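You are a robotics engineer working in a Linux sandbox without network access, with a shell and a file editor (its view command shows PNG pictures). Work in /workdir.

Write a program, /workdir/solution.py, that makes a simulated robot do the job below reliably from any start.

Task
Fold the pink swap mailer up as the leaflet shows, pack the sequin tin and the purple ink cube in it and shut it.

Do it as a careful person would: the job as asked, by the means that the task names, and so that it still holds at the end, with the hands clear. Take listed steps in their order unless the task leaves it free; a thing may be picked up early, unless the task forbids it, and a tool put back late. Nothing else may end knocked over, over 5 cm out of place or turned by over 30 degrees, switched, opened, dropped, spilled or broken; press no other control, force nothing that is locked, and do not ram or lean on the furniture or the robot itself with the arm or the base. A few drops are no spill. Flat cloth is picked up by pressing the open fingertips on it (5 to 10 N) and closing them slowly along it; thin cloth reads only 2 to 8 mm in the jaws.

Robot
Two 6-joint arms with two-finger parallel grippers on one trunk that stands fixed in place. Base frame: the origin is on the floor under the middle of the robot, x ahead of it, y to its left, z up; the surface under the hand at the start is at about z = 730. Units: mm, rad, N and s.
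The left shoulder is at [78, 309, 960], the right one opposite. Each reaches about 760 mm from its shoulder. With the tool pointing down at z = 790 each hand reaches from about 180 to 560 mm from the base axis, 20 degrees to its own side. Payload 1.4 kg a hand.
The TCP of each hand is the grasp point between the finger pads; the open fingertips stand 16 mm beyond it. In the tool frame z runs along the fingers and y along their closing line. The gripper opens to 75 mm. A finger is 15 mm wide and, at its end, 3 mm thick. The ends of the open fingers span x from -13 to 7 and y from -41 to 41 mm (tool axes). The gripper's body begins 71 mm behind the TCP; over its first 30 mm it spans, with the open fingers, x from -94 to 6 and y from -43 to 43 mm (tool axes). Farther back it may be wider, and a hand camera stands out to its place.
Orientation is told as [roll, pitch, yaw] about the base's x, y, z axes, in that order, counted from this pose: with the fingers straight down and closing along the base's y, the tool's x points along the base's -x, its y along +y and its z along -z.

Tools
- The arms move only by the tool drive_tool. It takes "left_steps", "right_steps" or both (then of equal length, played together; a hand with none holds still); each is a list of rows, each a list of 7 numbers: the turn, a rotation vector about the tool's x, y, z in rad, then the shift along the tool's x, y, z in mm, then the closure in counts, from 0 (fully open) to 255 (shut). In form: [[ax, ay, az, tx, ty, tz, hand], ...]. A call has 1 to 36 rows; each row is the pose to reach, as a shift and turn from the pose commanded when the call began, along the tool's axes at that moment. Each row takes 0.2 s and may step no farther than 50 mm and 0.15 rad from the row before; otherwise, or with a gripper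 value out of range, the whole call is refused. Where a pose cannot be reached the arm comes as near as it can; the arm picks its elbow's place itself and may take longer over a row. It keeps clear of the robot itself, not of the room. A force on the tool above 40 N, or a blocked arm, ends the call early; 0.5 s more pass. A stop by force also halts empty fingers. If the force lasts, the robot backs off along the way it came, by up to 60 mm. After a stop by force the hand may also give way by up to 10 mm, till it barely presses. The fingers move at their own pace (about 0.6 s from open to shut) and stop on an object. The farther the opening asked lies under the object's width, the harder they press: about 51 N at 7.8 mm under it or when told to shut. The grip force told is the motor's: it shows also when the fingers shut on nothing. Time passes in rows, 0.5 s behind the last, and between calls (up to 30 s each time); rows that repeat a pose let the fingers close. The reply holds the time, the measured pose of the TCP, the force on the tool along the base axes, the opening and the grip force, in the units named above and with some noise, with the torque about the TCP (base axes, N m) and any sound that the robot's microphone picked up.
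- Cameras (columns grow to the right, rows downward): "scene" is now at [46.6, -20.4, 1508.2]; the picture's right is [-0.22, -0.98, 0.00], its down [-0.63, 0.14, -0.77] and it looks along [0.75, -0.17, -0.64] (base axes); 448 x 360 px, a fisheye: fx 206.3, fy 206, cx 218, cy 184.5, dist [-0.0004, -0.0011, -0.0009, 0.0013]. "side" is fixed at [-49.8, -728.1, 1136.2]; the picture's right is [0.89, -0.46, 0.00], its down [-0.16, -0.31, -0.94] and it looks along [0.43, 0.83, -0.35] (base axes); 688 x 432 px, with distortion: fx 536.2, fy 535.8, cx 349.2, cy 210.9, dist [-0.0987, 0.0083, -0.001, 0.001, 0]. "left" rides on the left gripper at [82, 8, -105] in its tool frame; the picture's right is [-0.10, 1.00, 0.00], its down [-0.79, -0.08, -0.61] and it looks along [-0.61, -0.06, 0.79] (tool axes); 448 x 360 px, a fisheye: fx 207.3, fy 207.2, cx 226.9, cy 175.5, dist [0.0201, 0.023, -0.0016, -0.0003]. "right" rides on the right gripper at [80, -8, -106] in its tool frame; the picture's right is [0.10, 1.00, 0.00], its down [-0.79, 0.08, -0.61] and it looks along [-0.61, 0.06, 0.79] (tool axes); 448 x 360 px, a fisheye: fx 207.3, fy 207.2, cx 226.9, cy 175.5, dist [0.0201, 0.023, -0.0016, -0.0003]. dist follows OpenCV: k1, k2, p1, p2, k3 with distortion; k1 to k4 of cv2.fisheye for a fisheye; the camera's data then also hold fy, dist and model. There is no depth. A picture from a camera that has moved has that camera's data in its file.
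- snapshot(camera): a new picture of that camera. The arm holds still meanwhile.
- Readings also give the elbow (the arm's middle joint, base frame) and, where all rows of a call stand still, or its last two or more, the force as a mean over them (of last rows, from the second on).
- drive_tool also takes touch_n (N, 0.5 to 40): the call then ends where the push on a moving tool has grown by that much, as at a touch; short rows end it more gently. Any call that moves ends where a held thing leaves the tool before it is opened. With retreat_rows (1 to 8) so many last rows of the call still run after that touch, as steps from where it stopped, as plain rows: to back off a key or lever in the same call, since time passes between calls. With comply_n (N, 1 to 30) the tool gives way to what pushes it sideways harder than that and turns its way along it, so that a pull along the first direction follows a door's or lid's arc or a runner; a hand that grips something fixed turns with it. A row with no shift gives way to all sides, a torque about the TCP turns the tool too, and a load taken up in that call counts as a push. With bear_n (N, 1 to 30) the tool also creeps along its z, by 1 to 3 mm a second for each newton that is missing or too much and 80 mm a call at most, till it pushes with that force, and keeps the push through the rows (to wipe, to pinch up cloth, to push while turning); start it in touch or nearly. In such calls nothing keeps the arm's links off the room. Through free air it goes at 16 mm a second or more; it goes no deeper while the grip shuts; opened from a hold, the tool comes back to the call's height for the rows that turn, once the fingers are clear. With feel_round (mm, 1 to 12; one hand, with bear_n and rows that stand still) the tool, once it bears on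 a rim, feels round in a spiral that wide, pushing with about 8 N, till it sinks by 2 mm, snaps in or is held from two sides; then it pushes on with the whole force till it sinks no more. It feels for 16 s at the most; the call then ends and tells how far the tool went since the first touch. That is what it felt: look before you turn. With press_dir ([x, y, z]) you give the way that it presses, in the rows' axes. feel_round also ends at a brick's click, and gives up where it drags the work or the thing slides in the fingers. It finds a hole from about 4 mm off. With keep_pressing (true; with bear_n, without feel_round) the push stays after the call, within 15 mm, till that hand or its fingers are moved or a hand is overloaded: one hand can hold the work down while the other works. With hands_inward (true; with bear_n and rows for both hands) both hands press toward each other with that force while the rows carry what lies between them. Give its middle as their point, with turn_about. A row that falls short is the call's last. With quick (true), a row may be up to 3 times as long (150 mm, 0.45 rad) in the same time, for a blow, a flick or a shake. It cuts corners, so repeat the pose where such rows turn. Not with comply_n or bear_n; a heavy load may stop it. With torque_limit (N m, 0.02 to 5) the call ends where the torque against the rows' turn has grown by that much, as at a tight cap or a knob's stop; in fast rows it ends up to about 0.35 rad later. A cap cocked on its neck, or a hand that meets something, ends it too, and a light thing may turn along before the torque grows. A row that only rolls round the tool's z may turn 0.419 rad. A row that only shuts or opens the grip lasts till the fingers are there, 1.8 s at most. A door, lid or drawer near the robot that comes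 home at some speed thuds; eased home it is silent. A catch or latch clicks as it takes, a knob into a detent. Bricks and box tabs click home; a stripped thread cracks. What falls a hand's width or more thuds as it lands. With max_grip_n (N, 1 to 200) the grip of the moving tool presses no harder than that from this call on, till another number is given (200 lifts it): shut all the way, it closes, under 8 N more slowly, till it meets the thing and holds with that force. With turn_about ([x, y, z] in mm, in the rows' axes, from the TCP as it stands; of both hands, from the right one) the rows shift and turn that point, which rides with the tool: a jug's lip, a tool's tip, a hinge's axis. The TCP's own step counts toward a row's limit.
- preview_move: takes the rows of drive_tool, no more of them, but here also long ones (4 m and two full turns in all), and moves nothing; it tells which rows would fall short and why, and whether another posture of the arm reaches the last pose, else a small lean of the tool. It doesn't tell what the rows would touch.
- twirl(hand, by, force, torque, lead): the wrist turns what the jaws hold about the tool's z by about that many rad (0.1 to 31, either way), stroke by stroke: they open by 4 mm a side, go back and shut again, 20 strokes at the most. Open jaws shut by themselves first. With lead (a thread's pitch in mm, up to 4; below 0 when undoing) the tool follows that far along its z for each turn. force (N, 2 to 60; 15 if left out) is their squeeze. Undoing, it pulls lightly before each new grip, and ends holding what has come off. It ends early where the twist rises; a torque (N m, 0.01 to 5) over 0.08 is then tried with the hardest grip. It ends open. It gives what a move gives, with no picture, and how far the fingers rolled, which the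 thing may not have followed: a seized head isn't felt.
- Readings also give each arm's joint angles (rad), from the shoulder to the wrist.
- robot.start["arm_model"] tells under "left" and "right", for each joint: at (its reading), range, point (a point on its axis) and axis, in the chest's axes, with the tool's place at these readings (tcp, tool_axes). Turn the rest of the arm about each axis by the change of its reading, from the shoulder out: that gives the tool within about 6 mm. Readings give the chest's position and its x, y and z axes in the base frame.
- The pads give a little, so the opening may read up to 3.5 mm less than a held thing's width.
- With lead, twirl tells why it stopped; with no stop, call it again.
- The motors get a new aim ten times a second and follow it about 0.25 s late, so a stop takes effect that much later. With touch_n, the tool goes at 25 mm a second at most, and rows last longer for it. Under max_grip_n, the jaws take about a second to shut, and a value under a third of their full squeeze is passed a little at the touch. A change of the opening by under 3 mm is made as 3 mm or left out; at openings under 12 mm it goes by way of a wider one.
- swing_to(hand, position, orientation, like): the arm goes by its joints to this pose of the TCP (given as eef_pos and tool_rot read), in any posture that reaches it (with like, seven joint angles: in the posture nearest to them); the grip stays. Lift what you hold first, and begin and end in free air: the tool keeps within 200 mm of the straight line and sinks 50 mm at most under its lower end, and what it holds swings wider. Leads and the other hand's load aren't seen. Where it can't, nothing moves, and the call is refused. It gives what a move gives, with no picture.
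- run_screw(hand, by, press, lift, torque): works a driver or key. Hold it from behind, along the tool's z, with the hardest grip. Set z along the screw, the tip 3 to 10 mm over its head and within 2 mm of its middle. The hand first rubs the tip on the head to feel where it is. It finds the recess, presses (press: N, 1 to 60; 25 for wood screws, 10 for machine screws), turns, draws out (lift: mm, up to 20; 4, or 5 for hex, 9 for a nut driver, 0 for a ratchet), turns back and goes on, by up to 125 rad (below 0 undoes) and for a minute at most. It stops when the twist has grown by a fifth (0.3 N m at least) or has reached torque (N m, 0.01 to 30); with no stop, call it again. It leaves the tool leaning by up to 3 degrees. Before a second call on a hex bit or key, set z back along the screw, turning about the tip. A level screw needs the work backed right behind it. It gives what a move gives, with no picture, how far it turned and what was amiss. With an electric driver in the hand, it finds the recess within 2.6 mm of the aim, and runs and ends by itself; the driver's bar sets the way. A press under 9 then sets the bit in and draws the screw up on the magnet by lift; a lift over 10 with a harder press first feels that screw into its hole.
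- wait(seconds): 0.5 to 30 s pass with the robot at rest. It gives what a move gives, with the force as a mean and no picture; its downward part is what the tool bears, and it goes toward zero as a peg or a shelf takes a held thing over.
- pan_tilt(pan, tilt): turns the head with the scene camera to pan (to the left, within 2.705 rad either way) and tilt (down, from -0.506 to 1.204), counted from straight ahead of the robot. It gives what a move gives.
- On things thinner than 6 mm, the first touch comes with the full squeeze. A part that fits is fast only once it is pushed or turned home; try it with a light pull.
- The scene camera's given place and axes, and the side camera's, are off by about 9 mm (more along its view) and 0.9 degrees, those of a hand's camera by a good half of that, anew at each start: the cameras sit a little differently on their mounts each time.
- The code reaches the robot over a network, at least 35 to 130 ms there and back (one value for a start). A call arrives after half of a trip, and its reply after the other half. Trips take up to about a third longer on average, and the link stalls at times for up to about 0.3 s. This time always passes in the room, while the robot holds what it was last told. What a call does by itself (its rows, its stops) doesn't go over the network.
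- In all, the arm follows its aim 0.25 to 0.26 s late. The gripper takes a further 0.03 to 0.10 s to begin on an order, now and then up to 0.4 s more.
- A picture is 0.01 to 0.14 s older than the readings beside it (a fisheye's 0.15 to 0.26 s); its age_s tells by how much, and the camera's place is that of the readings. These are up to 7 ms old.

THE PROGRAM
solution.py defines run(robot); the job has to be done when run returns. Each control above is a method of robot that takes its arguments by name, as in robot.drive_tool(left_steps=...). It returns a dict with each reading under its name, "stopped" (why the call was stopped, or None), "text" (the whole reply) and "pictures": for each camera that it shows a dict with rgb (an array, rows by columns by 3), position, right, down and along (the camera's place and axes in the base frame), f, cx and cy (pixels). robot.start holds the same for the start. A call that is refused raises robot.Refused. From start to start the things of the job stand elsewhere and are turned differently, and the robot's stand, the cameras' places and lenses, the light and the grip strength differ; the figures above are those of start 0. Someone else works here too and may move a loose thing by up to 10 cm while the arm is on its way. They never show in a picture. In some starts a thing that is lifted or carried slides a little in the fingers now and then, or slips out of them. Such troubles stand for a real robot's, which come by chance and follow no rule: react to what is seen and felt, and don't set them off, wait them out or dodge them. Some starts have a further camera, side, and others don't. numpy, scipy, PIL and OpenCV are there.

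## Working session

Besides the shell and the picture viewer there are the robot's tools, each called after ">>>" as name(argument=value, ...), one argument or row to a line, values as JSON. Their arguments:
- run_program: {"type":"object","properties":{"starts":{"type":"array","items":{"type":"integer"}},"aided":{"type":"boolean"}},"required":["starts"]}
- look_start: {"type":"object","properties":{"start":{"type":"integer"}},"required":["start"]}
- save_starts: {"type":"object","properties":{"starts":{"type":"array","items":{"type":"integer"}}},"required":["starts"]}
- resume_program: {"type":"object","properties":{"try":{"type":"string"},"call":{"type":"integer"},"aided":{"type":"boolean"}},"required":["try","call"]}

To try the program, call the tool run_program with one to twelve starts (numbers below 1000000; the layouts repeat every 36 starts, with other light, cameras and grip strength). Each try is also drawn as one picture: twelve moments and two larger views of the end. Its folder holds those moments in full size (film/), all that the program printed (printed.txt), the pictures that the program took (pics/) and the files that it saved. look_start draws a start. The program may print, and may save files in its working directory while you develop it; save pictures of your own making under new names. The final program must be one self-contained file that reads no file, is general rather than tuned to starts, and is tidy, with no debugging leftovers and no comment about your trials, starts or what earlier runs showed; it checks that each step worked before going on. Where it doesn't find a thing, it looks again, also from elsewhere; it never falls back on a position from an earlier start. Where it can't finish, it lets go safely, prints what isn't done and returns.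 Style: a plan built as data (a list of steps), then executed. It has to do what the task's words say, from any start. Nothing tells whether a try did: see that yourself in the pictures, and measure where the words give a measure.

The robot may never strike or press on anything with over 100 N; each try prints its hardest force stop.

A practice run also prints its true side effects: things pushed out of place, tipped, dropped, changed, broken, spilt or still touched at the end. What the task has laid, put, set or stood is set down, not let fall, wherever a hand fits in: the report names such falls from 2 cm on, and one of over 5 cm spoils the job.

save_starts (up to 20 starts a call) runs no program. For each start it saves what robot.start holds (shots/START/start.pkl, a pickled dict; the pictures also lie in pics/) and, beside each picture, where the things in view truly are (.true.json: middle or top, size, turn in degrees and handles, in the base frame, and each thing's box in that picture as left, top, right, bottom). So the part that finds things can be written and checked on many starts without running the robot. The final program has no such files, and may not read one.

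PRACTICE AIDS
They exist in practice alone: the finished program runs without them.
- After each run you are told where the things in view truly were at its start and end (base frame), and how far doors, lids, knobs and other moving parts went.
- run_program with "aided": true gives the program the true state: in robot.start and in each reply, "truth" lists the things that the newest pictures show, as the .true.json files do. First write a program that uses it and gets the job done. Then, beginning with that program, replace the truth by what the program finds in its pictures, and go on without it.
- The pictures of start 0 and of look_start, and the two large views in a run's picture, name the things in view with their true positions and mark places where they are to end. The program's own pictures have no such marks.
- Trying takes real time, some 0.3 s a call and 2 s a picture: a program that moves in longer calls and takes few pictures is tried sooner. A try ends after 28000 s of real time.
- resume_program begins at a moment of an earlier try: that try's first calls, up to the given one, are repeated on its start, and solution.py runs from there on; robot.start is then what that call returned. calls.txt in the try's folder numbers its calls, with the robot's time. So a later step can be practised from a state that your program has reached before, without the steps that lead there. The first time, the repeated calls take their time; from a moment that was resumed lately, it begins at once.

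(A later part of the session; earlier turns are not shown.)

View /tmp/m0.png

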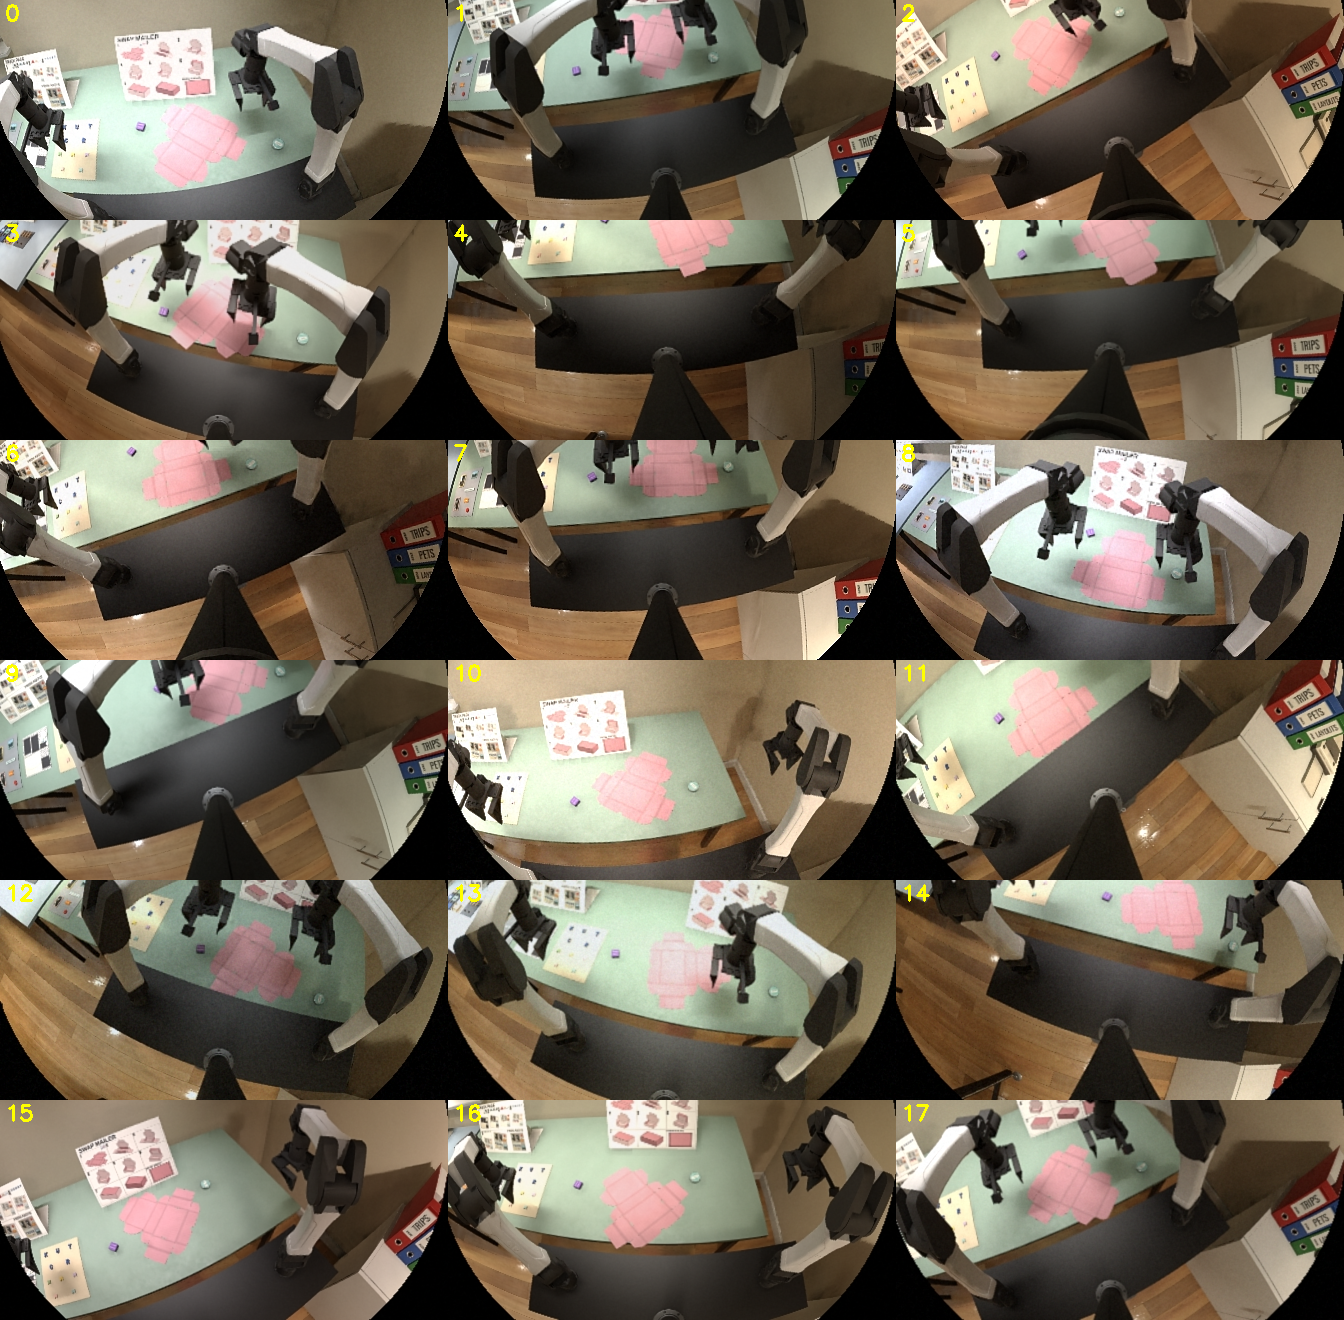

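```bash
cd /workdir; cat > solution.py <<'EOF'
import numpy as np, os, time
from scipy.spatial.transform import Rotation as Rot
R0=np.diag([-1.,1,-1])
def rot(rpy): return Rot.from_euler('xyz',rpy).as_matrix()@R0
def run(robot):
    print(os.getcwd(), os.listdir('.'), [a for a in dir(robot) if not a.startswith('_')])
    s=robot.start
    print(s.keys())
    cmd={h:(np.array(s[h+'_eef_pos']),rot(s[h+'_tool_rot'])) for h in('left','right')}
    def go(h,p,rpy,g=0,**k):
        p0,Ra=cmd[h]; Rb=rot(rpy)
        rv=Rot.from_matrix(Ra.T@Rb).as_rotvec(); d=Ra.T@(np.array(p)-p0)
        n=int(max(np.linalg.norm(rv)/0.1,np.linalg.norm(d)/30))+1
        rows=[list(rv*i/n)+list(d*i/n)+[g] for i in range(1,n+1)]
        t=time.time()
        r=robot.drive_tool(**{h+'_steps':rows},**k)
        cmd[h]=(np.array(p,float),Rb)
        print('GO',h,p,rpy,time.time()-t,list(r['pictures']), r[h+'_eef_pos'],r[h+'_tool_rot'],r[h+'_force'])
        return r
    r=go('right',[400,-200,960],[0,0,0]); print(r['text']); print(r.keys())
    print(r.get('truth'))
    r=go('right',[560,-50,1000],[0,-0.5,0.2])
    r=robot.snapshot(camera='right'); print(r['text'],r.keys())
    r=go('right',[600,-20,1010],[0,-1.1,0.0])
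    robot.snapshot(camera='right')
    r=go('right',[640,-20,1080],[0,-1.1,0.0])
    robot.snapshot(camera='right')
    r=go('right',[640,60,1080],[0,-1.1,0.0])
    robot.snapshot(camera='right')
    r=go('right',[560,-20,960],[0,-1.1,0.0])
    robot.snapshot(camera='right')
    robot.snapshot(camera='side')
    r=go('right',[400,-40,860],[0,0,0.0],255)
    robot.snapshot(camera='right')
    robot.snapshot(camera='side')
    r=go('right',[350,-450,900],[0,0,-0.5],255)
    robot.snapshot(camera='side')
    r=go('right',[350,-450,900],[0,0,1.0],255)
    robot.snapshot(camera='side')
    r=go('right',[350,-450,900],[0,0,1.0],0)
    robot.snapshot(camera='side')
    r=robot.pan_tilt(pan=0,tilt=1.15); print(r['text'])
    r=robot.snapshot(camera='scene')
    print(r.get('truth'))
    print(robot.preview_move(right_steps=[[0,0,0,-500,0,0,0]]))
EOF
```

```text
(no output)
```

>>> run_program(
  starts=[0],
  aided=true,
)

```text
start 0: the program ran to its end; ended at 22 s after 24 calls; force stops 0; side effects: none; picture: runs/003_start0/film.png
truly, at the start (base frame, mm): pink swap mailer middle [412.0, -37.0, 731.0], turned 48.0 degrees; sequin tin middle [276.0, -311.0, 739.0], turned 41.0 degrees; pink swap mailer inside top [409.0, -35.0, 732.0], turned 48.0 degrees; purple ink cube middle [468.0, 210.0, 739.0], turned -111.0 degrees; pink swap mailer left front ear middle [399.0, -161.0, 731.0], turned to -0.0 degrees (shut 90.0, open 0.0); pink swap mailer left inner wall middle [307.0, -153.0, 731.0], turned to -0.0 degrees (shut 90.0, open 0.0); pink swap mailer left wall top middle [324.0, -134.0, 731.0], turned to -0.0 degrees (shut 90.0, open 0.0); pink swap mailer left outer wall middle [342.0, -115.0, 731.0], turned to -0.0 degrees (shut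 90.0, open 0.0); teal pennant middle [282.0, 485.0, 738.0], turned -90.0 degrees; purple pennant middle [352.0, 460.0, 738.0], turned -90.0 degrees; pink swap mailer front wall middle [468.0, -87.0, 731.0], turned to 0.0 degrees (shut 90.0, open 0.0); pink swap mailer left back ear middle [291.0, -62.0, 731.0], turned to 0.0 degrees (shut 90.0, open 0.0); yellow pennant middle [352.0, 535.0, 738.0], turned -90.0 degrees; pink pennant middle [282.0, 585.0, 738.0], turned -90.0 degrees; beige release board middle [387.0, 532.0, 732.0], turned -90.0 degrees; letter r sticker middle [422.0, 485.0, 738.0], turned -90.0 degrees
truly, at the end (base frame, mm): pink swap mailer middle [412.0, -37.0, 731.0], turned 48.0 degrees; sequin tin middle [276.0, -311.0, 739.0], turned 41.0 degrees; pink swap mailer inside top [409.0, -35.0, 732.0], turned 48.0 degrees; purple ink cube middle [468.0, 210.0, 739.0], turned -111.0 degrees; teal pennant middle [282.0, 485.0, 738.0], turned -90.0 degrees; purple pennant middle [352.0, 460.0, 738.0], turned -90.0 degrees; yellow pennant middle [352.0, 535.0, 738.0], turned -90.0 degrees; pink pennant middle [282.0, 585.0, 738.0], turned -90.0 degrees; beige release board middle [387.0, 532.0, 732.0], turned -90.0 degrees; letter r sticker middle [422.0, 485.0, 738.0], turned -90.0 degrees; letter c sticker middle [422.0, 585.0, 738.0], turned -90.0 degrees; letter t sticker middle [492.0, 460.0, 738.0], turned -90.0 degrees; letter u sticker middle [492.0, 535.0, 738.0], turned -90.0 degrees; pink swap mailer right lid wing middle [361.0, 131.0, 731.0], turned to 0.0 degrees (shut 90.0, open 0.0); pink swap mailer tuck flap middle [250.0, 111.0, 731.0], turned to -0.0 degrees (shut 90.0, open 0.0); pink swap mailer left inner wall middle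 [307.0, -153.0, 731.0], turned to -0.0 degrees (shut 90.0, open 0.0)
truly, parts that move: pink swap mailer left front ear turns from 90 (shut) to 0 (open) degrees: -0 at the start, -0 to -0 on the way, -0 at the end; pink swap mailer left inner wall turns from 90 (shut) to 0 (open) degrees: -0 at the start, -0 to -0 on the way, -0 at the end; pink swap mailer left wall top turns from 90 (shut) to 0 (open) degrees: -0 at the start, -0 to -0 on the way, -0 at the end; pink swap mailer left outer wall turns from 90 (shut) to 0 (open) degrees: -0 at the start, -0 to -0 on the way, -0 at the end; pink swap mailer front wall turns from 90 (shut) to 0 (open) degrees: 0 at the start, 0 to 0 on the way, 0 at the end; pink swap mailer left back ear turns from 90 (shut) to 0 (open) degrees: 0 at the start, 0 to 0 on the way, 0 at the end; pink swap mailer right front ear turns from 90 (shut) to 0 (open) degrees: -0 at the start, -0 to -0 on the way, -0 at the end; pink swap mailer right outer wall turns from 90 (shut) to 0 (open) degrees: -0 at the start, -0 to -0 on the way, -0 at the end
[412.0, -37.0, 731.0], 'size': [161.0, 102.0, 2.0], 'yaw': 48.0, 'tilt': 0, 'foot_top_z': [730.0, 732.0]}, {'name': 'sequin tin', 'centre': [276.0, -311.0, 739.0], 'size': [48.0, 48.0, 18.0], 'yaw': 41.0, 'tilt': 0, 'foot_top_z': [730.0, 748.0]}, {'name': 'pink swap mailer inside', 'top': [409.0, -35.0, 732.0], 'size': [122.0, 76.0], 'yaw': 48.0}, {'name': 'purple ink cube', 'centre': [468.0, 210.0, 739.0], 'size': [33.0, 33.0, 19.0], 'yaw': -111.0, 'tilt': 0, 'foot_top_z': [730.0, 749.0]}, {'name': 'teal pennant', 'centre': [282.0, 485.0, 738.0], 'size': [16.0, 18.0, 6.0], 'yaw': -90.0, 'tilt': 0, 'foot_top_z': [735.0, 741.0]}, {'name': 'purple pennant', 'centre': [352.0, 460.0, 738.0], 'size':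 [16.0, 18.0, 6.0], 'yaw': -90.0, 'tilt': 0, 'foot_top_z': [735.0, 741.0]}, {'name': 'yellow pennant', 'centre': [352.0, 535.0, 738.0], 'size': [16.0, 18.0, 6.0], 'yaw': -90.0, 'tilt': 0, 'foot_top_z': [735.0, 741.0]}, {'name': 'pink pennant', 'centre': [282.0, 585.0, 738.0], 'size': [16.0, 18.0, 6.0], 'yaw': -90.0, 'tilt': 0, 'foot_top_z': [735.0, 741.0]}, {'name': 'beige release board', 'centre': [387.0, 532.0, 732.0], 'size': [235.0, 290.0, 5.0], 'yaw': -90.0, 'tilt': 0, 'foot_top_z': [730.0, 735.0]}, {'name': 'letter r sticker', 'centre': [422.0, 485.0, 738.0], 'size': [17.0, 24.0, 6.0], 'yaw': -90.0, 'tilt': 0, 'foot_top_z': [735.0, 741.0]}, {'name': 'letter c sticker', 'centre': [422.0, 585.0, 738.0], 'size': [18.0, 24.0, 6.0], 'yaw': -90.0, 'tilt': 0, 'foot_top_z': [735.0, 741.0]}, {'name': 'letter t sticker', 'centre': [492.0, 460.0, 738.0], 'size': [17.0, 24.0, 6.0], 'yaw': -90.0, 'tilt': 0, 'foot_top_z': [735.0, 741.0]}, {'name': 'letter u sticker', 'centre': [492.0, 535.0, 738.0], 'size': [18.0, 24.0, 6.0], 'yaw': -90.0, 'tilt': 0, 'foot_top_z': [735.0, 741.0]}, {'name': 'pink swap mailer right lid wing', 'centre': [361.0, 131.0, 731.0], 'handles': [[363.0, 149.0, 731.0]], 'moves': 'turns', 'axis': [0.74, -0.67, 0.0], 'pivot': [352.0, 116.0, 731.0], 'now': 0.0, 'shut_open': [90.0, 0.0]}, {'name': 'pink swap mailer tuck flap', 'centre': [250.0, 111.0, 731.0], 'handles': [[240.0, 119.0, 731.0]], 'moves': 'turns', 'axis': [0.67, 0.74, 0.0], 'pivot': [265.0, 96.0, 731.0], 'now': -0.0, 'shut_open': [90.0, 0.0]}, {'name': 'pink swap mailer left inner wall', 'centre': [307.0, -153.0, 731.0], 'handles': [[296.0, -165.0, 731.0]], 'moves': 'turns', 'axis': [-0.74, 0.67, 0.0], 'pivot': [322.0, -136.0, 731.0], 'now': -0.0, 'shut_open': [90.0, 0.0]}], 'pictures': {}}
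```

```bash
cd /workdir; ls -R runs/003_start0 | head -80; cut -c1-330 runs/003_start0/printed.txt | head -75; cat runs/003_start0/calls.txt | cut -c1-150 | head
```

```text
runs/003_start0:
calls.txt
film
film.png
pics
printed.txt
solution.py

runs/003_start0/film:
00_0s.png
01_0s.png
02_5s.png
03_5s.png
04_12s.png
05_12s.png
06_20s.png
07_20s.png
08_22s.png
09_22s.png
10_22s.png
11_22s.png

runs/003_start0/pics:
000_left.json
000_left.png
000_right.json
000_right.png
000_scene.json
000_scene.png
000_side.json
000_side.png
003_right.json
003_right.png
005_right.json
005_right.png
008_right.json
008_right.png
010_right.json
010_right.png
012_right.json
012_right.png
013_side.json
013_side.png
016_right.json
016_right.png
017_side.json
017_side.png
019_side.json
019_side.png
022_side.json
022_side.png
024_side.json
024_side.png
026_scene.json
026_scene.png
/workdir/runs/003_start0 ['.link', 'solution.py', 'printed.txt', 'pics'] ['Refused', 'start']
dict_keys(['stopped', 'text', 't', 'left_eef_pos', 'left_tool_rot', 'left_force', 'left_wrist_torque', 'left_finger_gap', 'left_grip_force', 'left_joint angles', 'left_elbow', 'right_eef_pos', 'right_tool_rot', 'right_force', 'right_wrist_torque', 'right_finger_gap', 'right_grip_force', 'right_joint angles', 'right_elbow', 'ches
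GO right [400, -200, 960] [0, 0, 0] 0.5527896881103516 [] [399.2, -199.9, 960.6] [0.0, -0.002, -0.001] [-1.8, -1.2, -1.5]
t: 1.0
left_eef_pos: [278.9, 443.0, 978.6]
left_tool_rot: [0.012, 0.0, 0.0]
left_force: [0.7, 0.7, 0.4]
left_wrist_torque: [-0.01, 0.04, 0.0]
left_finger_gap: 74.9
left_grip_force: 0.1
left_joint angles: [-0.49, 0.098, 0.0, 1.728, 1.311, 1.581, -0.49]
left_elbow: [99.9, 322.1, 1222.9]
right_eef_pos: [399.2, -199.9, 960.6]
right_tool_rot: [0.0, -0.002, -0.001]
right_force: [-1.8, -1.2, -1.5]
right_wrist_torque: [-0.01, 0.0, 0.01]
right_finger_gap: 74.9
right_grip_force: 0.0
right_joint angles: [0.257, 0.487, 0.0, 1.293, 1.36, 1.571, 0.257]
right_elbow: [199.0, -264.0, 1193.0]
right joints allow a turn about the tool's z of: [1.745, -2.443]
chest position: [-0.1, -0.0, 960.0]
chest axes: [[1.0, 0.0, 0.0], [0.0, 1.0, 0.0], [0.0, 0.0, 1.0]]
head pan, tilt: [-0.216, 0.698]
dict_keys(['stopped', 'text', 't', 'left_eef_pos', 'left_tool_rot', 'left_force', 'left_wrist_torque', 'left_finger_gap', 'left_grip_force', 'left_joint angles', 'left_elbow', 'right_eef_pos', 'right_tool_rot', 'right_force', 'right_wrist_torque', 'right_finger_gap', 'right_grip_force', 'right_joint angles', 'right_elbow', "righ
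[{'name': 'pink swap mailer', 'centre': [412.0, -37.0, 731.0], 'size': [161.0, 102.0, 2.0], 'yaw': 48.0, 'tilt': 0, 'foot_top_z': [730.0, 732.0]}, {'name': 'sequin tin', 'centre': [276.0, -311.0, 739.0], 'size': [48.0, 48.0, 18.0], 'yaw': 41.0, 'tilt': 0, 'foot_top_z': [730.0, 748.0]}, {'name': 'pink swap mailer inside', 'top': 
GO right [560, -50, 1000] [0, -0.5, 0.2] 1.0395989418029785 [] [520.7, -84.5, 992.4] [0.018, -0.389, 0.148] [-0.2, -1.0, 0.6]
taken dict_keys(['stopped', 'text', 'taken', 'truth', 'pictures'])
GO right [600, -20, 1010] [0, -1.1, 0.0] 1.0299055576324463 [] [563.0, -56.1, 991.1] [-0.023, -0.981, -0.023] [-0.3, 0.1, -0.3]
GO right [640, -20, 1080] [0, -1.1, 0.0] 0.715670108795166 [] [610.5, -55.7, 1060.7] [-0.01, -0.995, -0.033] [1.9, 2.2, 0.9]
GO right [640, 60, 1080] [0, -1.1, 0.0] 0.5343732833862305 [] [612.2, -31.4, 1060.5] [-0.009, -0.993, -0.03] [1.3, 1.2, 0.2]
GO right [560, -20, 960] [0, -1.1, 0.0] 0.92891526222229 [] [513.3, -109.0, 945.8] [-0.019, -0.986, -0.028] [1.3, 1.7, -0.4]
GO right [400, -40, 860] [0, 0, 0.0] 1.5280661582946777 [] [344.5, -123.5, 868.1] [-0.014, 0.103, -0.04] [1.9, 0.7, 0.1]
GO right [350, -450, 900] [0, 0, -0.5] 1.6918449401855469 [] [279.7, -527.9, 917.7] [-0.063, 0.089, -0.545] [-1.7, 2.1, -1.0]
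GO right [350, -450, 900] [0, 0, 1.0] 1.8891680240631104 [] [281.4, -530.1, 916.6] [0.089, 0.066, 0.955] [0.3, -0.4, -0.6]
GO right [350, -450, 900] [0, 0, 1.0] 0.6966216564178467 [] [280.3, -529.6, 916.7] [0.089, 0.067, 0.96] [0.7, -0.4, -1.4]
t: 22.3
left_eef_pos: [278.9, 443.0, 978.6]
left_tool_rot: [0.012, 0.0, 0.0]
left_force: [0.1, -0.1, -0.4]
left_wrist_torque: [0.02, 0.01, -0.04]
left_finger_gap: 74.9
left_grip_force: 0.1
left_joint angles: [-0.49, 0.098, 0.0, 1.728, 1.311, 1.581, -0.49]
left_elbow: [99.9, 322.1, 1222.9]
right_eef_pos: [280.7, -529.3, 916.6]
right_tool_rot: [0.087, 0.067, 0.96]
right_force: [-0.2, -0.6, -1.0]
right_wrist_torque: [-0.02, -0.02, -0.01]
right_finger_gap: 74.9
right_grip_force: 0.0
right_joint angles: [-0.63, 0.265, 0.0, 1.794, 1.169, 1.639, -1.585]
right_elbow: [131.9, -351.8, 1214.8]
chest position: [-0.1, -0.0, 960.0]
chest axes: [[1.0, 0.0, 0.0], [0.0, 1.0, 0.0], [0.0, 0.0, 1.0]]
head pan, tilt: [0.0, 1.15]
[{'name': 'pink swap mailer', 'centre': [412.0, -37.0, 731.0], 'size': [161.0, 102.0, 2.0], 'yaw': 48.0, 'tilt': 0, 'foot_top_z': [730.0, 732.0]}, {'name': 'sequin tin', 'centre': [276.0, -311.0, 739.0], 'size': [48.0, 48.0, 18.0], 'yaw': 41.0, 'tilt': 0, 'foot_top_z': [730.0, 748.0]}, {'name': 'pink swap mailer inside', 'top': 
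{'stopped': None, 'text': 'right hand would fall short: row 1 (row 1: joint 4 at its end (1 is at the shoulder); short by 130.0 mm and 0.0 rad; no clear posture reaches the last pose from here; it does with the tool turned by [0.419, -0.297, -0.052] rad about the base axes)', 'right hand would fall short': 'row 1 (row 1: joint 4
1 1.0 s drive_tool
2 3.0 s drive_tool
3 3.0 s snapshot
4 5.0 s drive_tool
5 5.0 s snapshot
6 6.2 s drive_tool
7 6.3 s snapshot
8 7.3 s drive_tool
9 7.3 s snapshot
10 9.1 s drive_tool
```

View /workdir/runs/003_start0/film.png

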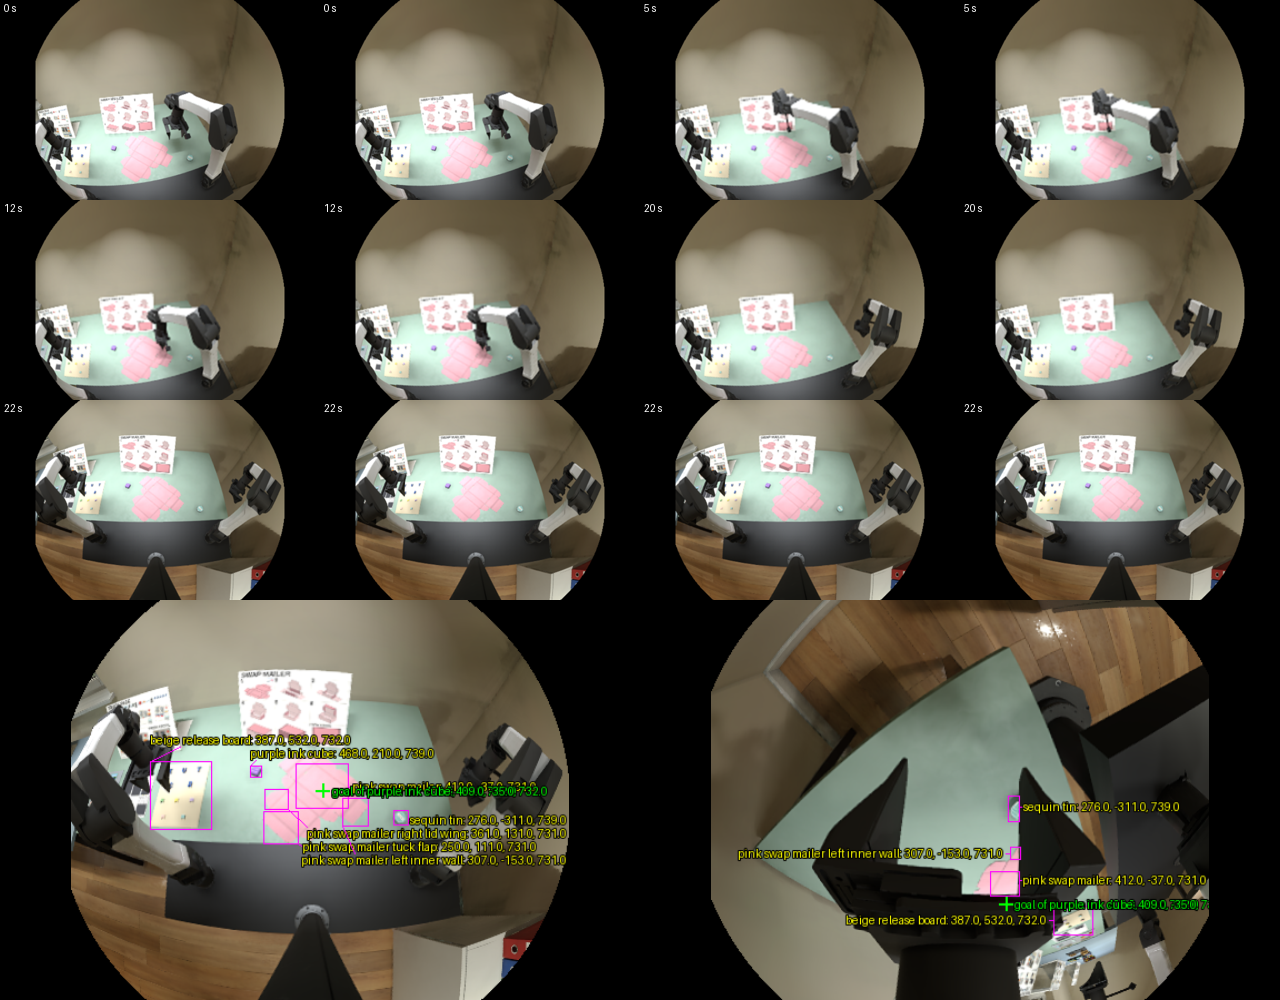

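```bash
cd /workdir; python3 -c "
import cv2,numpy as np
ims=[cv2.imread(f'runs/003_start0/pics/{n}_right.png')[::-1,::-1] for n in ('003','005','008','010')]
cv2.imwrite('/tmp/a.png',cv2.resize(np.vstack([np.hstack(ims[:2]),np.hstack(ims[2:])]),None,fx=1.6,fy=1.6,interpolation=cv2.INTER_CUBIC))
"
```

```text
(no output)
```

View /tmp/a.png

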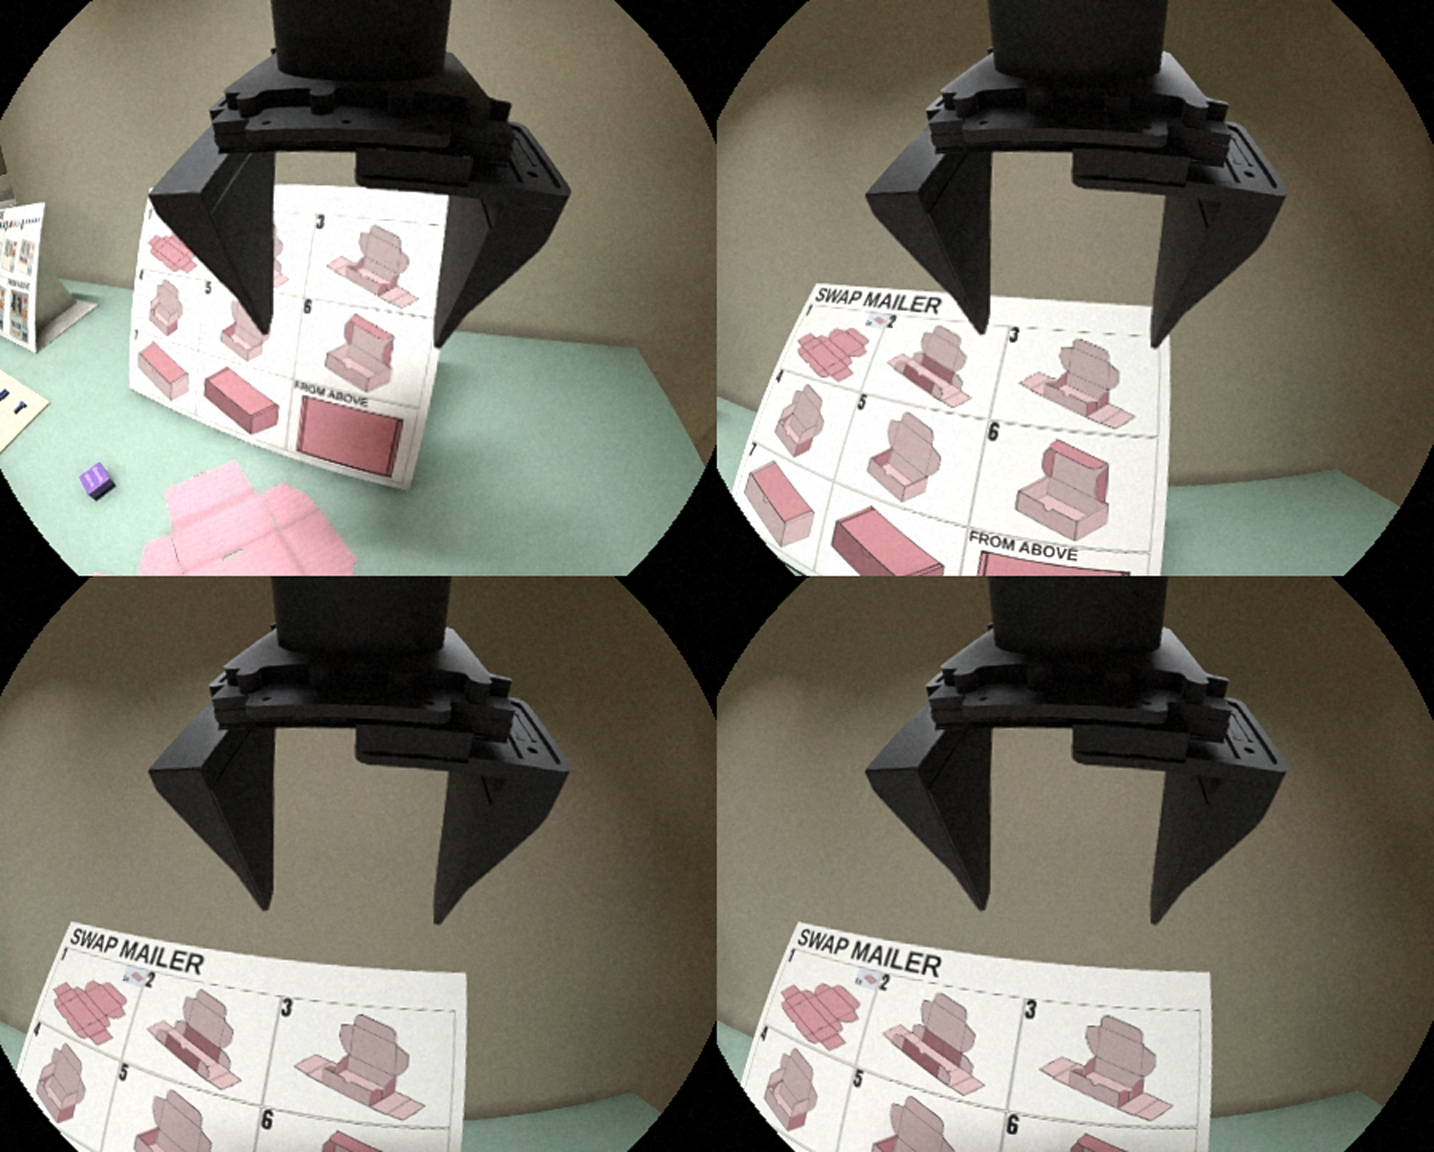

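```bash
cd /workdir; python3 -c "
import cv2,numpy as np
im=cv2.imread(f'runs/003_start0/pics/005_right.png')[::-1,::-1]
cv2.imwrite('/tmp/a.png',cv2.resize(im[170:,:290],None,fx=4.5,fy=4.5,interpolation=cv2.INTER_CUBIC))
def g(im): return (255*(im/255.)**0.55).astype(np.uint8)
ims=[g(cv2.imread(f'runs/003_start0/pics/{n}_side.png')) for n in ('013','017','019','022')]
cv2.imwrite('/tmp/b.png',np.vstack([np.hstack(ims[:2]),np.hstack(ims[2:])]))
"
```

```text
(no output)
```

View /tmp/a.png

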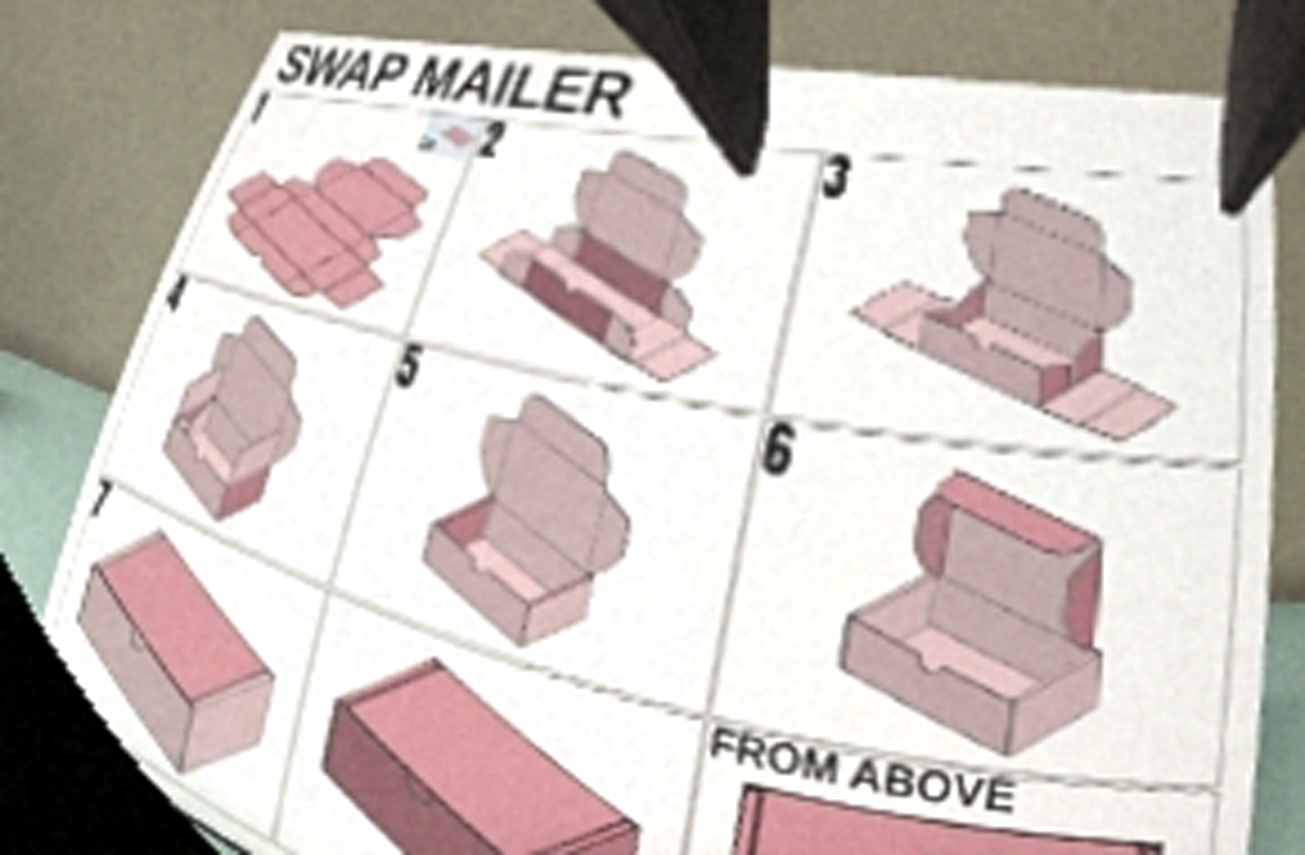

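View /tmp/b.png

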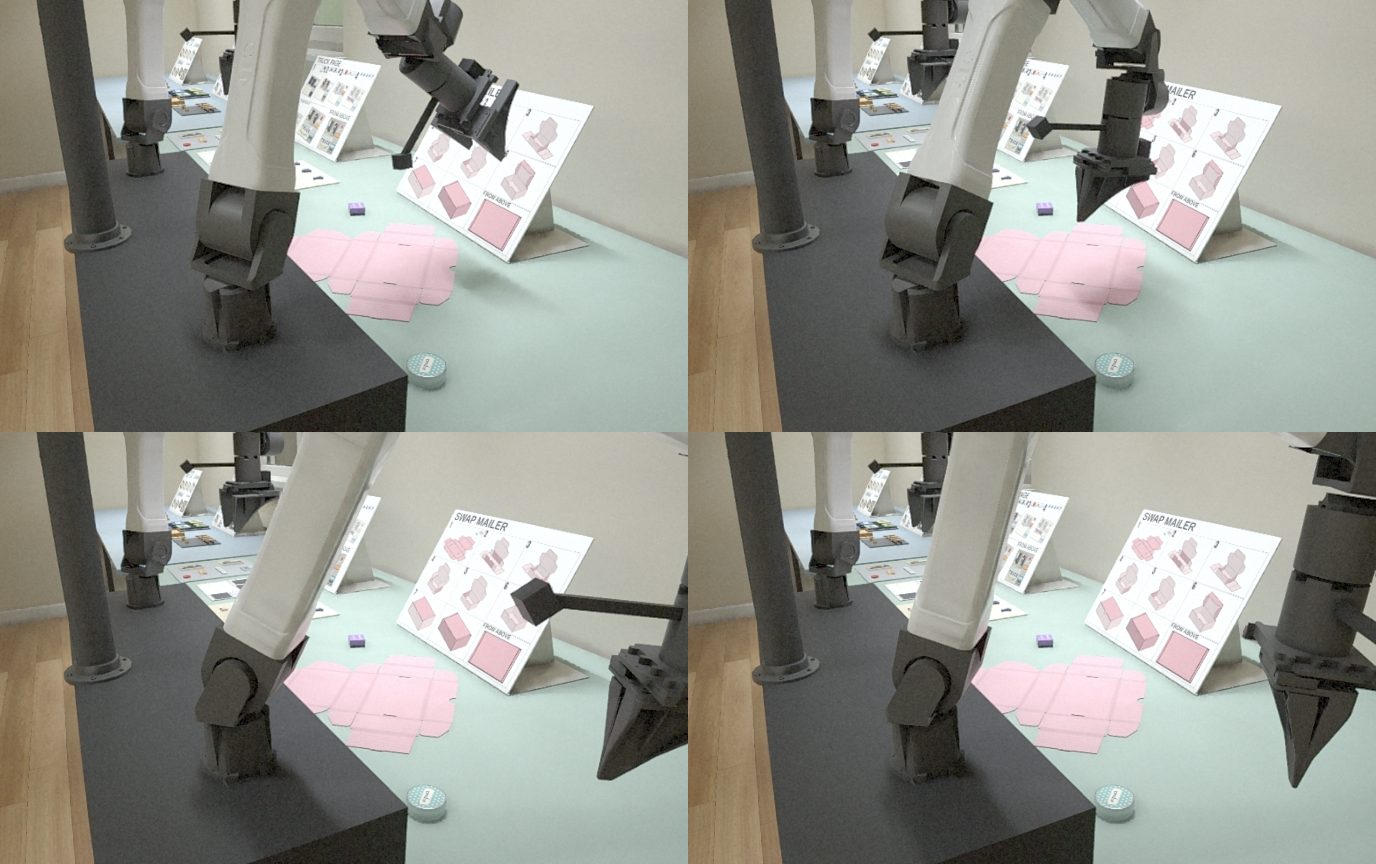

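```bash
mkdir -p /workdir/dev; cd /workdir/dev; cat > util.py <<'EOF'
import numpy as np, cv2, json, glob, pickle
from scipy.spatial.transform import Rotation as Rot
np.set_printoptions(precision=2,suppress=True,linewidth=200)
def loadpic(path):
    c=json.load(open(path.replace('.png','.json')))
    c={k:(np.array(v) if isinstance(v,list) else v) for k,v in c.items()}
    c['rgb']=cv2.imread(path)[:,:,::-1].copy()
    return c
def camT(c):
    T=np.eye(4); M=np.array([c['right'],c['down'],c['along']]).T
    u,_,v=np.linalg.svd(M); T[:3,:3]=u@v; T[:3,3]=c['position']; return T
def projc(c,P):
    P=np.asarray(P,float); x,y,z=P[...,0],P[...,1],P[...,2]; k=c['dist']
    if c['model']=='fisheye':
        r=np.hypot(x,y)+1e-9; t=np.arctan2(r,z); t2=t*t
        d=t*(1+t2*(k[0]+t2*(k[1]+t2*(k[2]+t2*k[3]))))/r
        u,v=x*d,y*d
    else:
        a,b=x/z,y/z; r2=a*a+b*b; d=1+r2*(k[0]+r2*(k[1]+r2*k[4]))
        u=a*d+2*k[2]*a*b+k[3]*(r2+2*a*a); v=b*d+k[2]*(r2+2*b*b)+2*k[3]*a*b
    return np.stack([c['f']*u+c['cx'],c['fy']*v+c['cy']],-1)
def proj(c,P,T=None):
    T=camT(c) if T is None else T
    return projc(c,(np.asarray(P,float)-T[:3,3])@T[:3,:3])
def rayc(c,uv):
    uv=np.asarray(uv,float).reshape(-1,2); K=np.array([[c['f'],0,c['cx']],[0,c['fy'],c['cy']],[0,0,1]])
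    if c['model']=='fisheye':
        a=(uv-[c['cx'],c['cy']])/[c['f'],c['fy']]; d=np.linalg.norm(a,axis=1)+1e-12; t=d.copy(); k=c['dist']
        for _ in range(20): t2=t*t; t=d/(1+t2*(k[0]+t2*(k[1]+t2*(k[2]+t2*k[3]))))
        return np.c_[a/d[:,None]*np.sin(t)[:,None],np.cos(t)]
    a=cv2.undistortPoints(uv[:,None],K,c['dist'])[:,0]; a=np.c_[a,np.ones(len(a))]
    return a/np.linalg.norm(a,axis=1)[:,None]
def onplane(c,uv,z,T=None):
    T=camT(c) if T is None else T
    d=rayc(c,uv)@T[:3,:3].T
    return T[:3,3]+d*((z-T[2,3])/d[:,2])[:,None]
def truth(s):
    T={}
    for f in glob.glob(f'/workdir/shots/{s}/pics/*.true.json'):
        for t in json.load(open(f))['things']: T[t['name']]=t
    return T
def boxT(m):
    T=np.eye(4); T[:3,:3]=Rot.from_euler('z',m['yaw'],degrees=True).as_matrix(); T[:3,3]=m['centre']; T[2,3]=730; return T
def rect(c,B,xr,yr,s,z=0,T=None):
    X,Y=np.meshgrid(np.arange(xr[0],xr[1],1/s),np.arange(yr[1],yr[0],-1/s))
    P=np.stack([X,Y,0*X+z],-1)@B[:3,:3].T+B[:3,3]
    uv=proj(c,P,T).astype(np.float32)
    return cv2.remap(c['rgb'],uv[...,0],uv[...,1],cv2.INTER_CUBIC)
def save(n,im): cv2.imwrite(n,np.ascontiguousarray(im[:,:,::-1]) if im.ndim==3 else im)
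def grid(ims,n):
    ims=list(ims)
    h=max(i.shape[0] for i in ims); w=max(i.shape[1] for i in ims)
    ims=[np.pad(i,((0,h-i.shape[0]),(0,w-i.shape[1]),(0,0))) for i in ims]
    while len(ims)%n: ims.append(0*ims[0])
    return np.vstack([np.hstack(ims[i:i+n]) for i in range(0,len(ims),n)])
EOF
python3 -c "
from util import *
B=np.eye(4);B[:3,:3]=Rot.from_euler('z',-90,degrees=True).as_matrix();B[2,3]=730
ims=[]
for s in range(36):
    c=loadpic(f'../shots/{s}/pics/000_scene.png')
    im=rect(c,B,(-600,600),(50,950),0.21)
    for x in (200,400,600,800): cv2.line(im,(0,int((950-x)*.21)),(252,int((950-x)*.21)),(255,255,0),1)
    cv2.line(im,(126,0),(126,300),(255,255,0),1)
    cv2.putText(im,str(s),(5,20),0,0.6,(255,0,0),2)
    ims.append(im)
save('/tmp/a.png',grid(ims,6))
"
```

```text
(no output)
```

View /tmp/a.png

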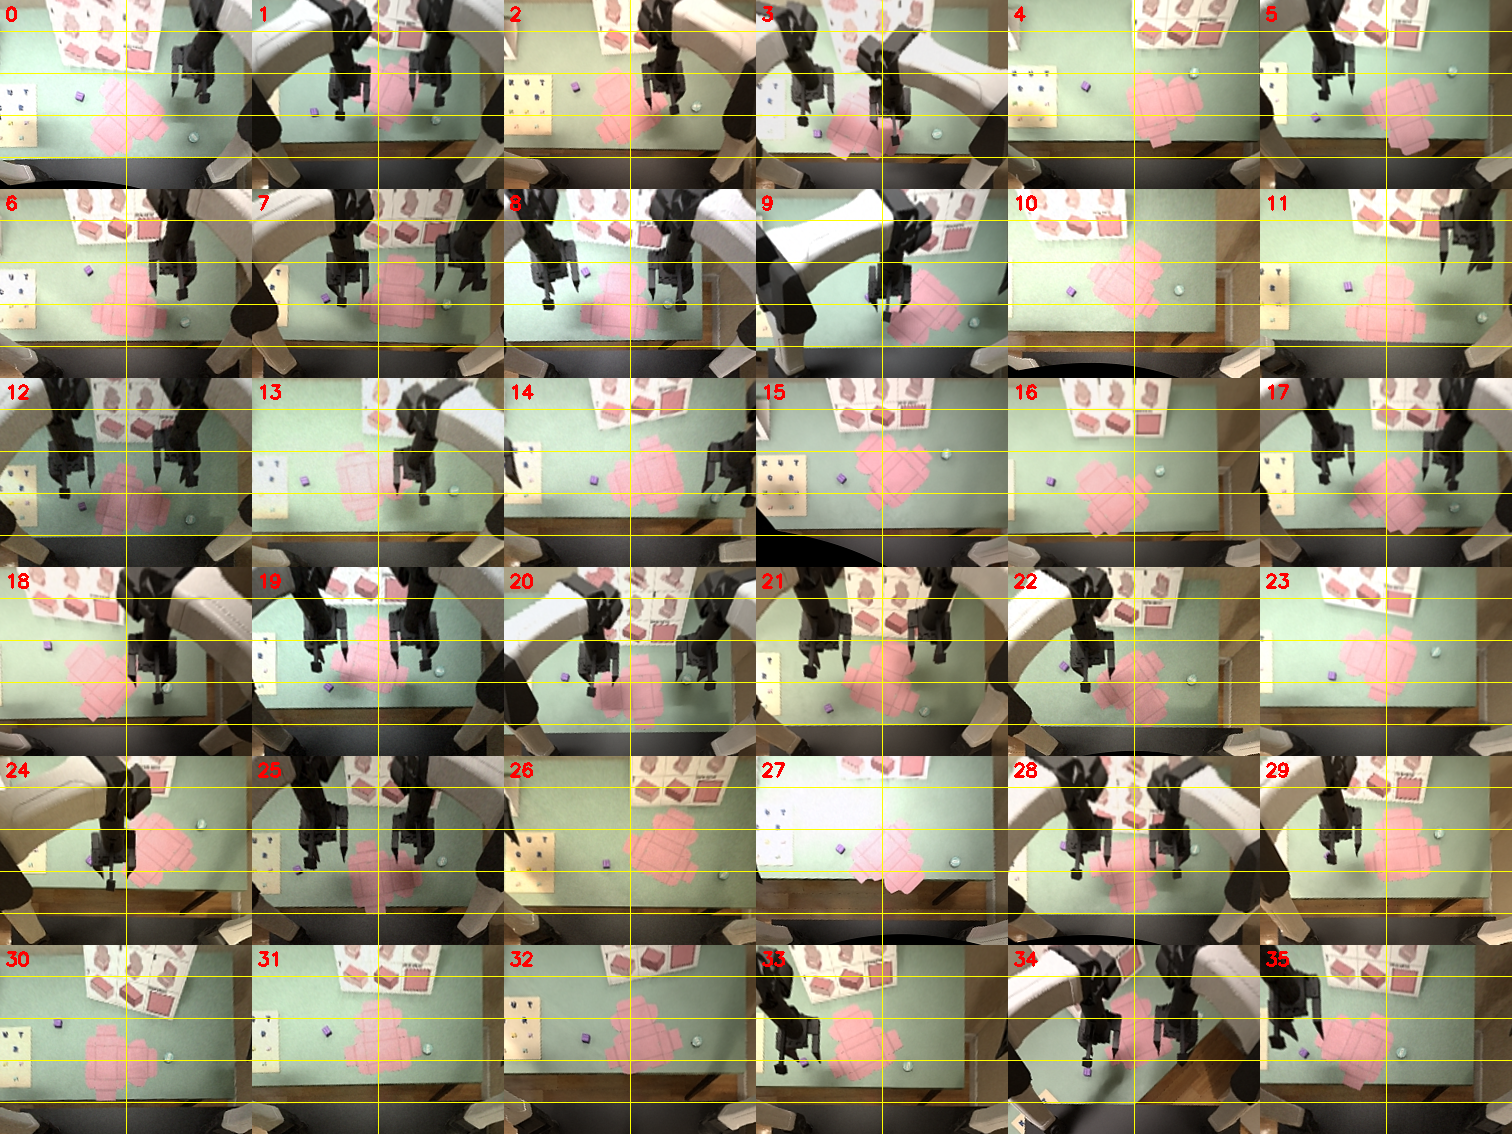

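```bash
cd /workdir/dev; python3 -c "
from util import *
ims=[]
for s in range(36):
  B=boxT(truth(s)['pink swap mailer'])
  for h in ('left','right'):
    c=loadpic(f'../shots/{s}/pics/000_{h}.png')
    if np.linalg.norm(c['position'][:2]-B[:2,3])>235: continue
    im=rect(c,B,(-220,220),(-140,280),0.6,1)
    for x in (-80.7,80.7): cv2.line(im,(int((220+x)*.6),0),(int((220+x)*.6),300),(255,255,0),1)
    for y in (-51,51,198.5): cv2.line(im,(0,int((280-y)*.6)),(300,int((280-y)*.6)),(255,255,0),1)
    cv2.putText(im,str(s)+h,(5,20),0,0.6,(255,0,0),2)
    ims.append(im)
save('/tmp/a.png',grid(ims[:20],5))
"
```

```text
(no output)
```

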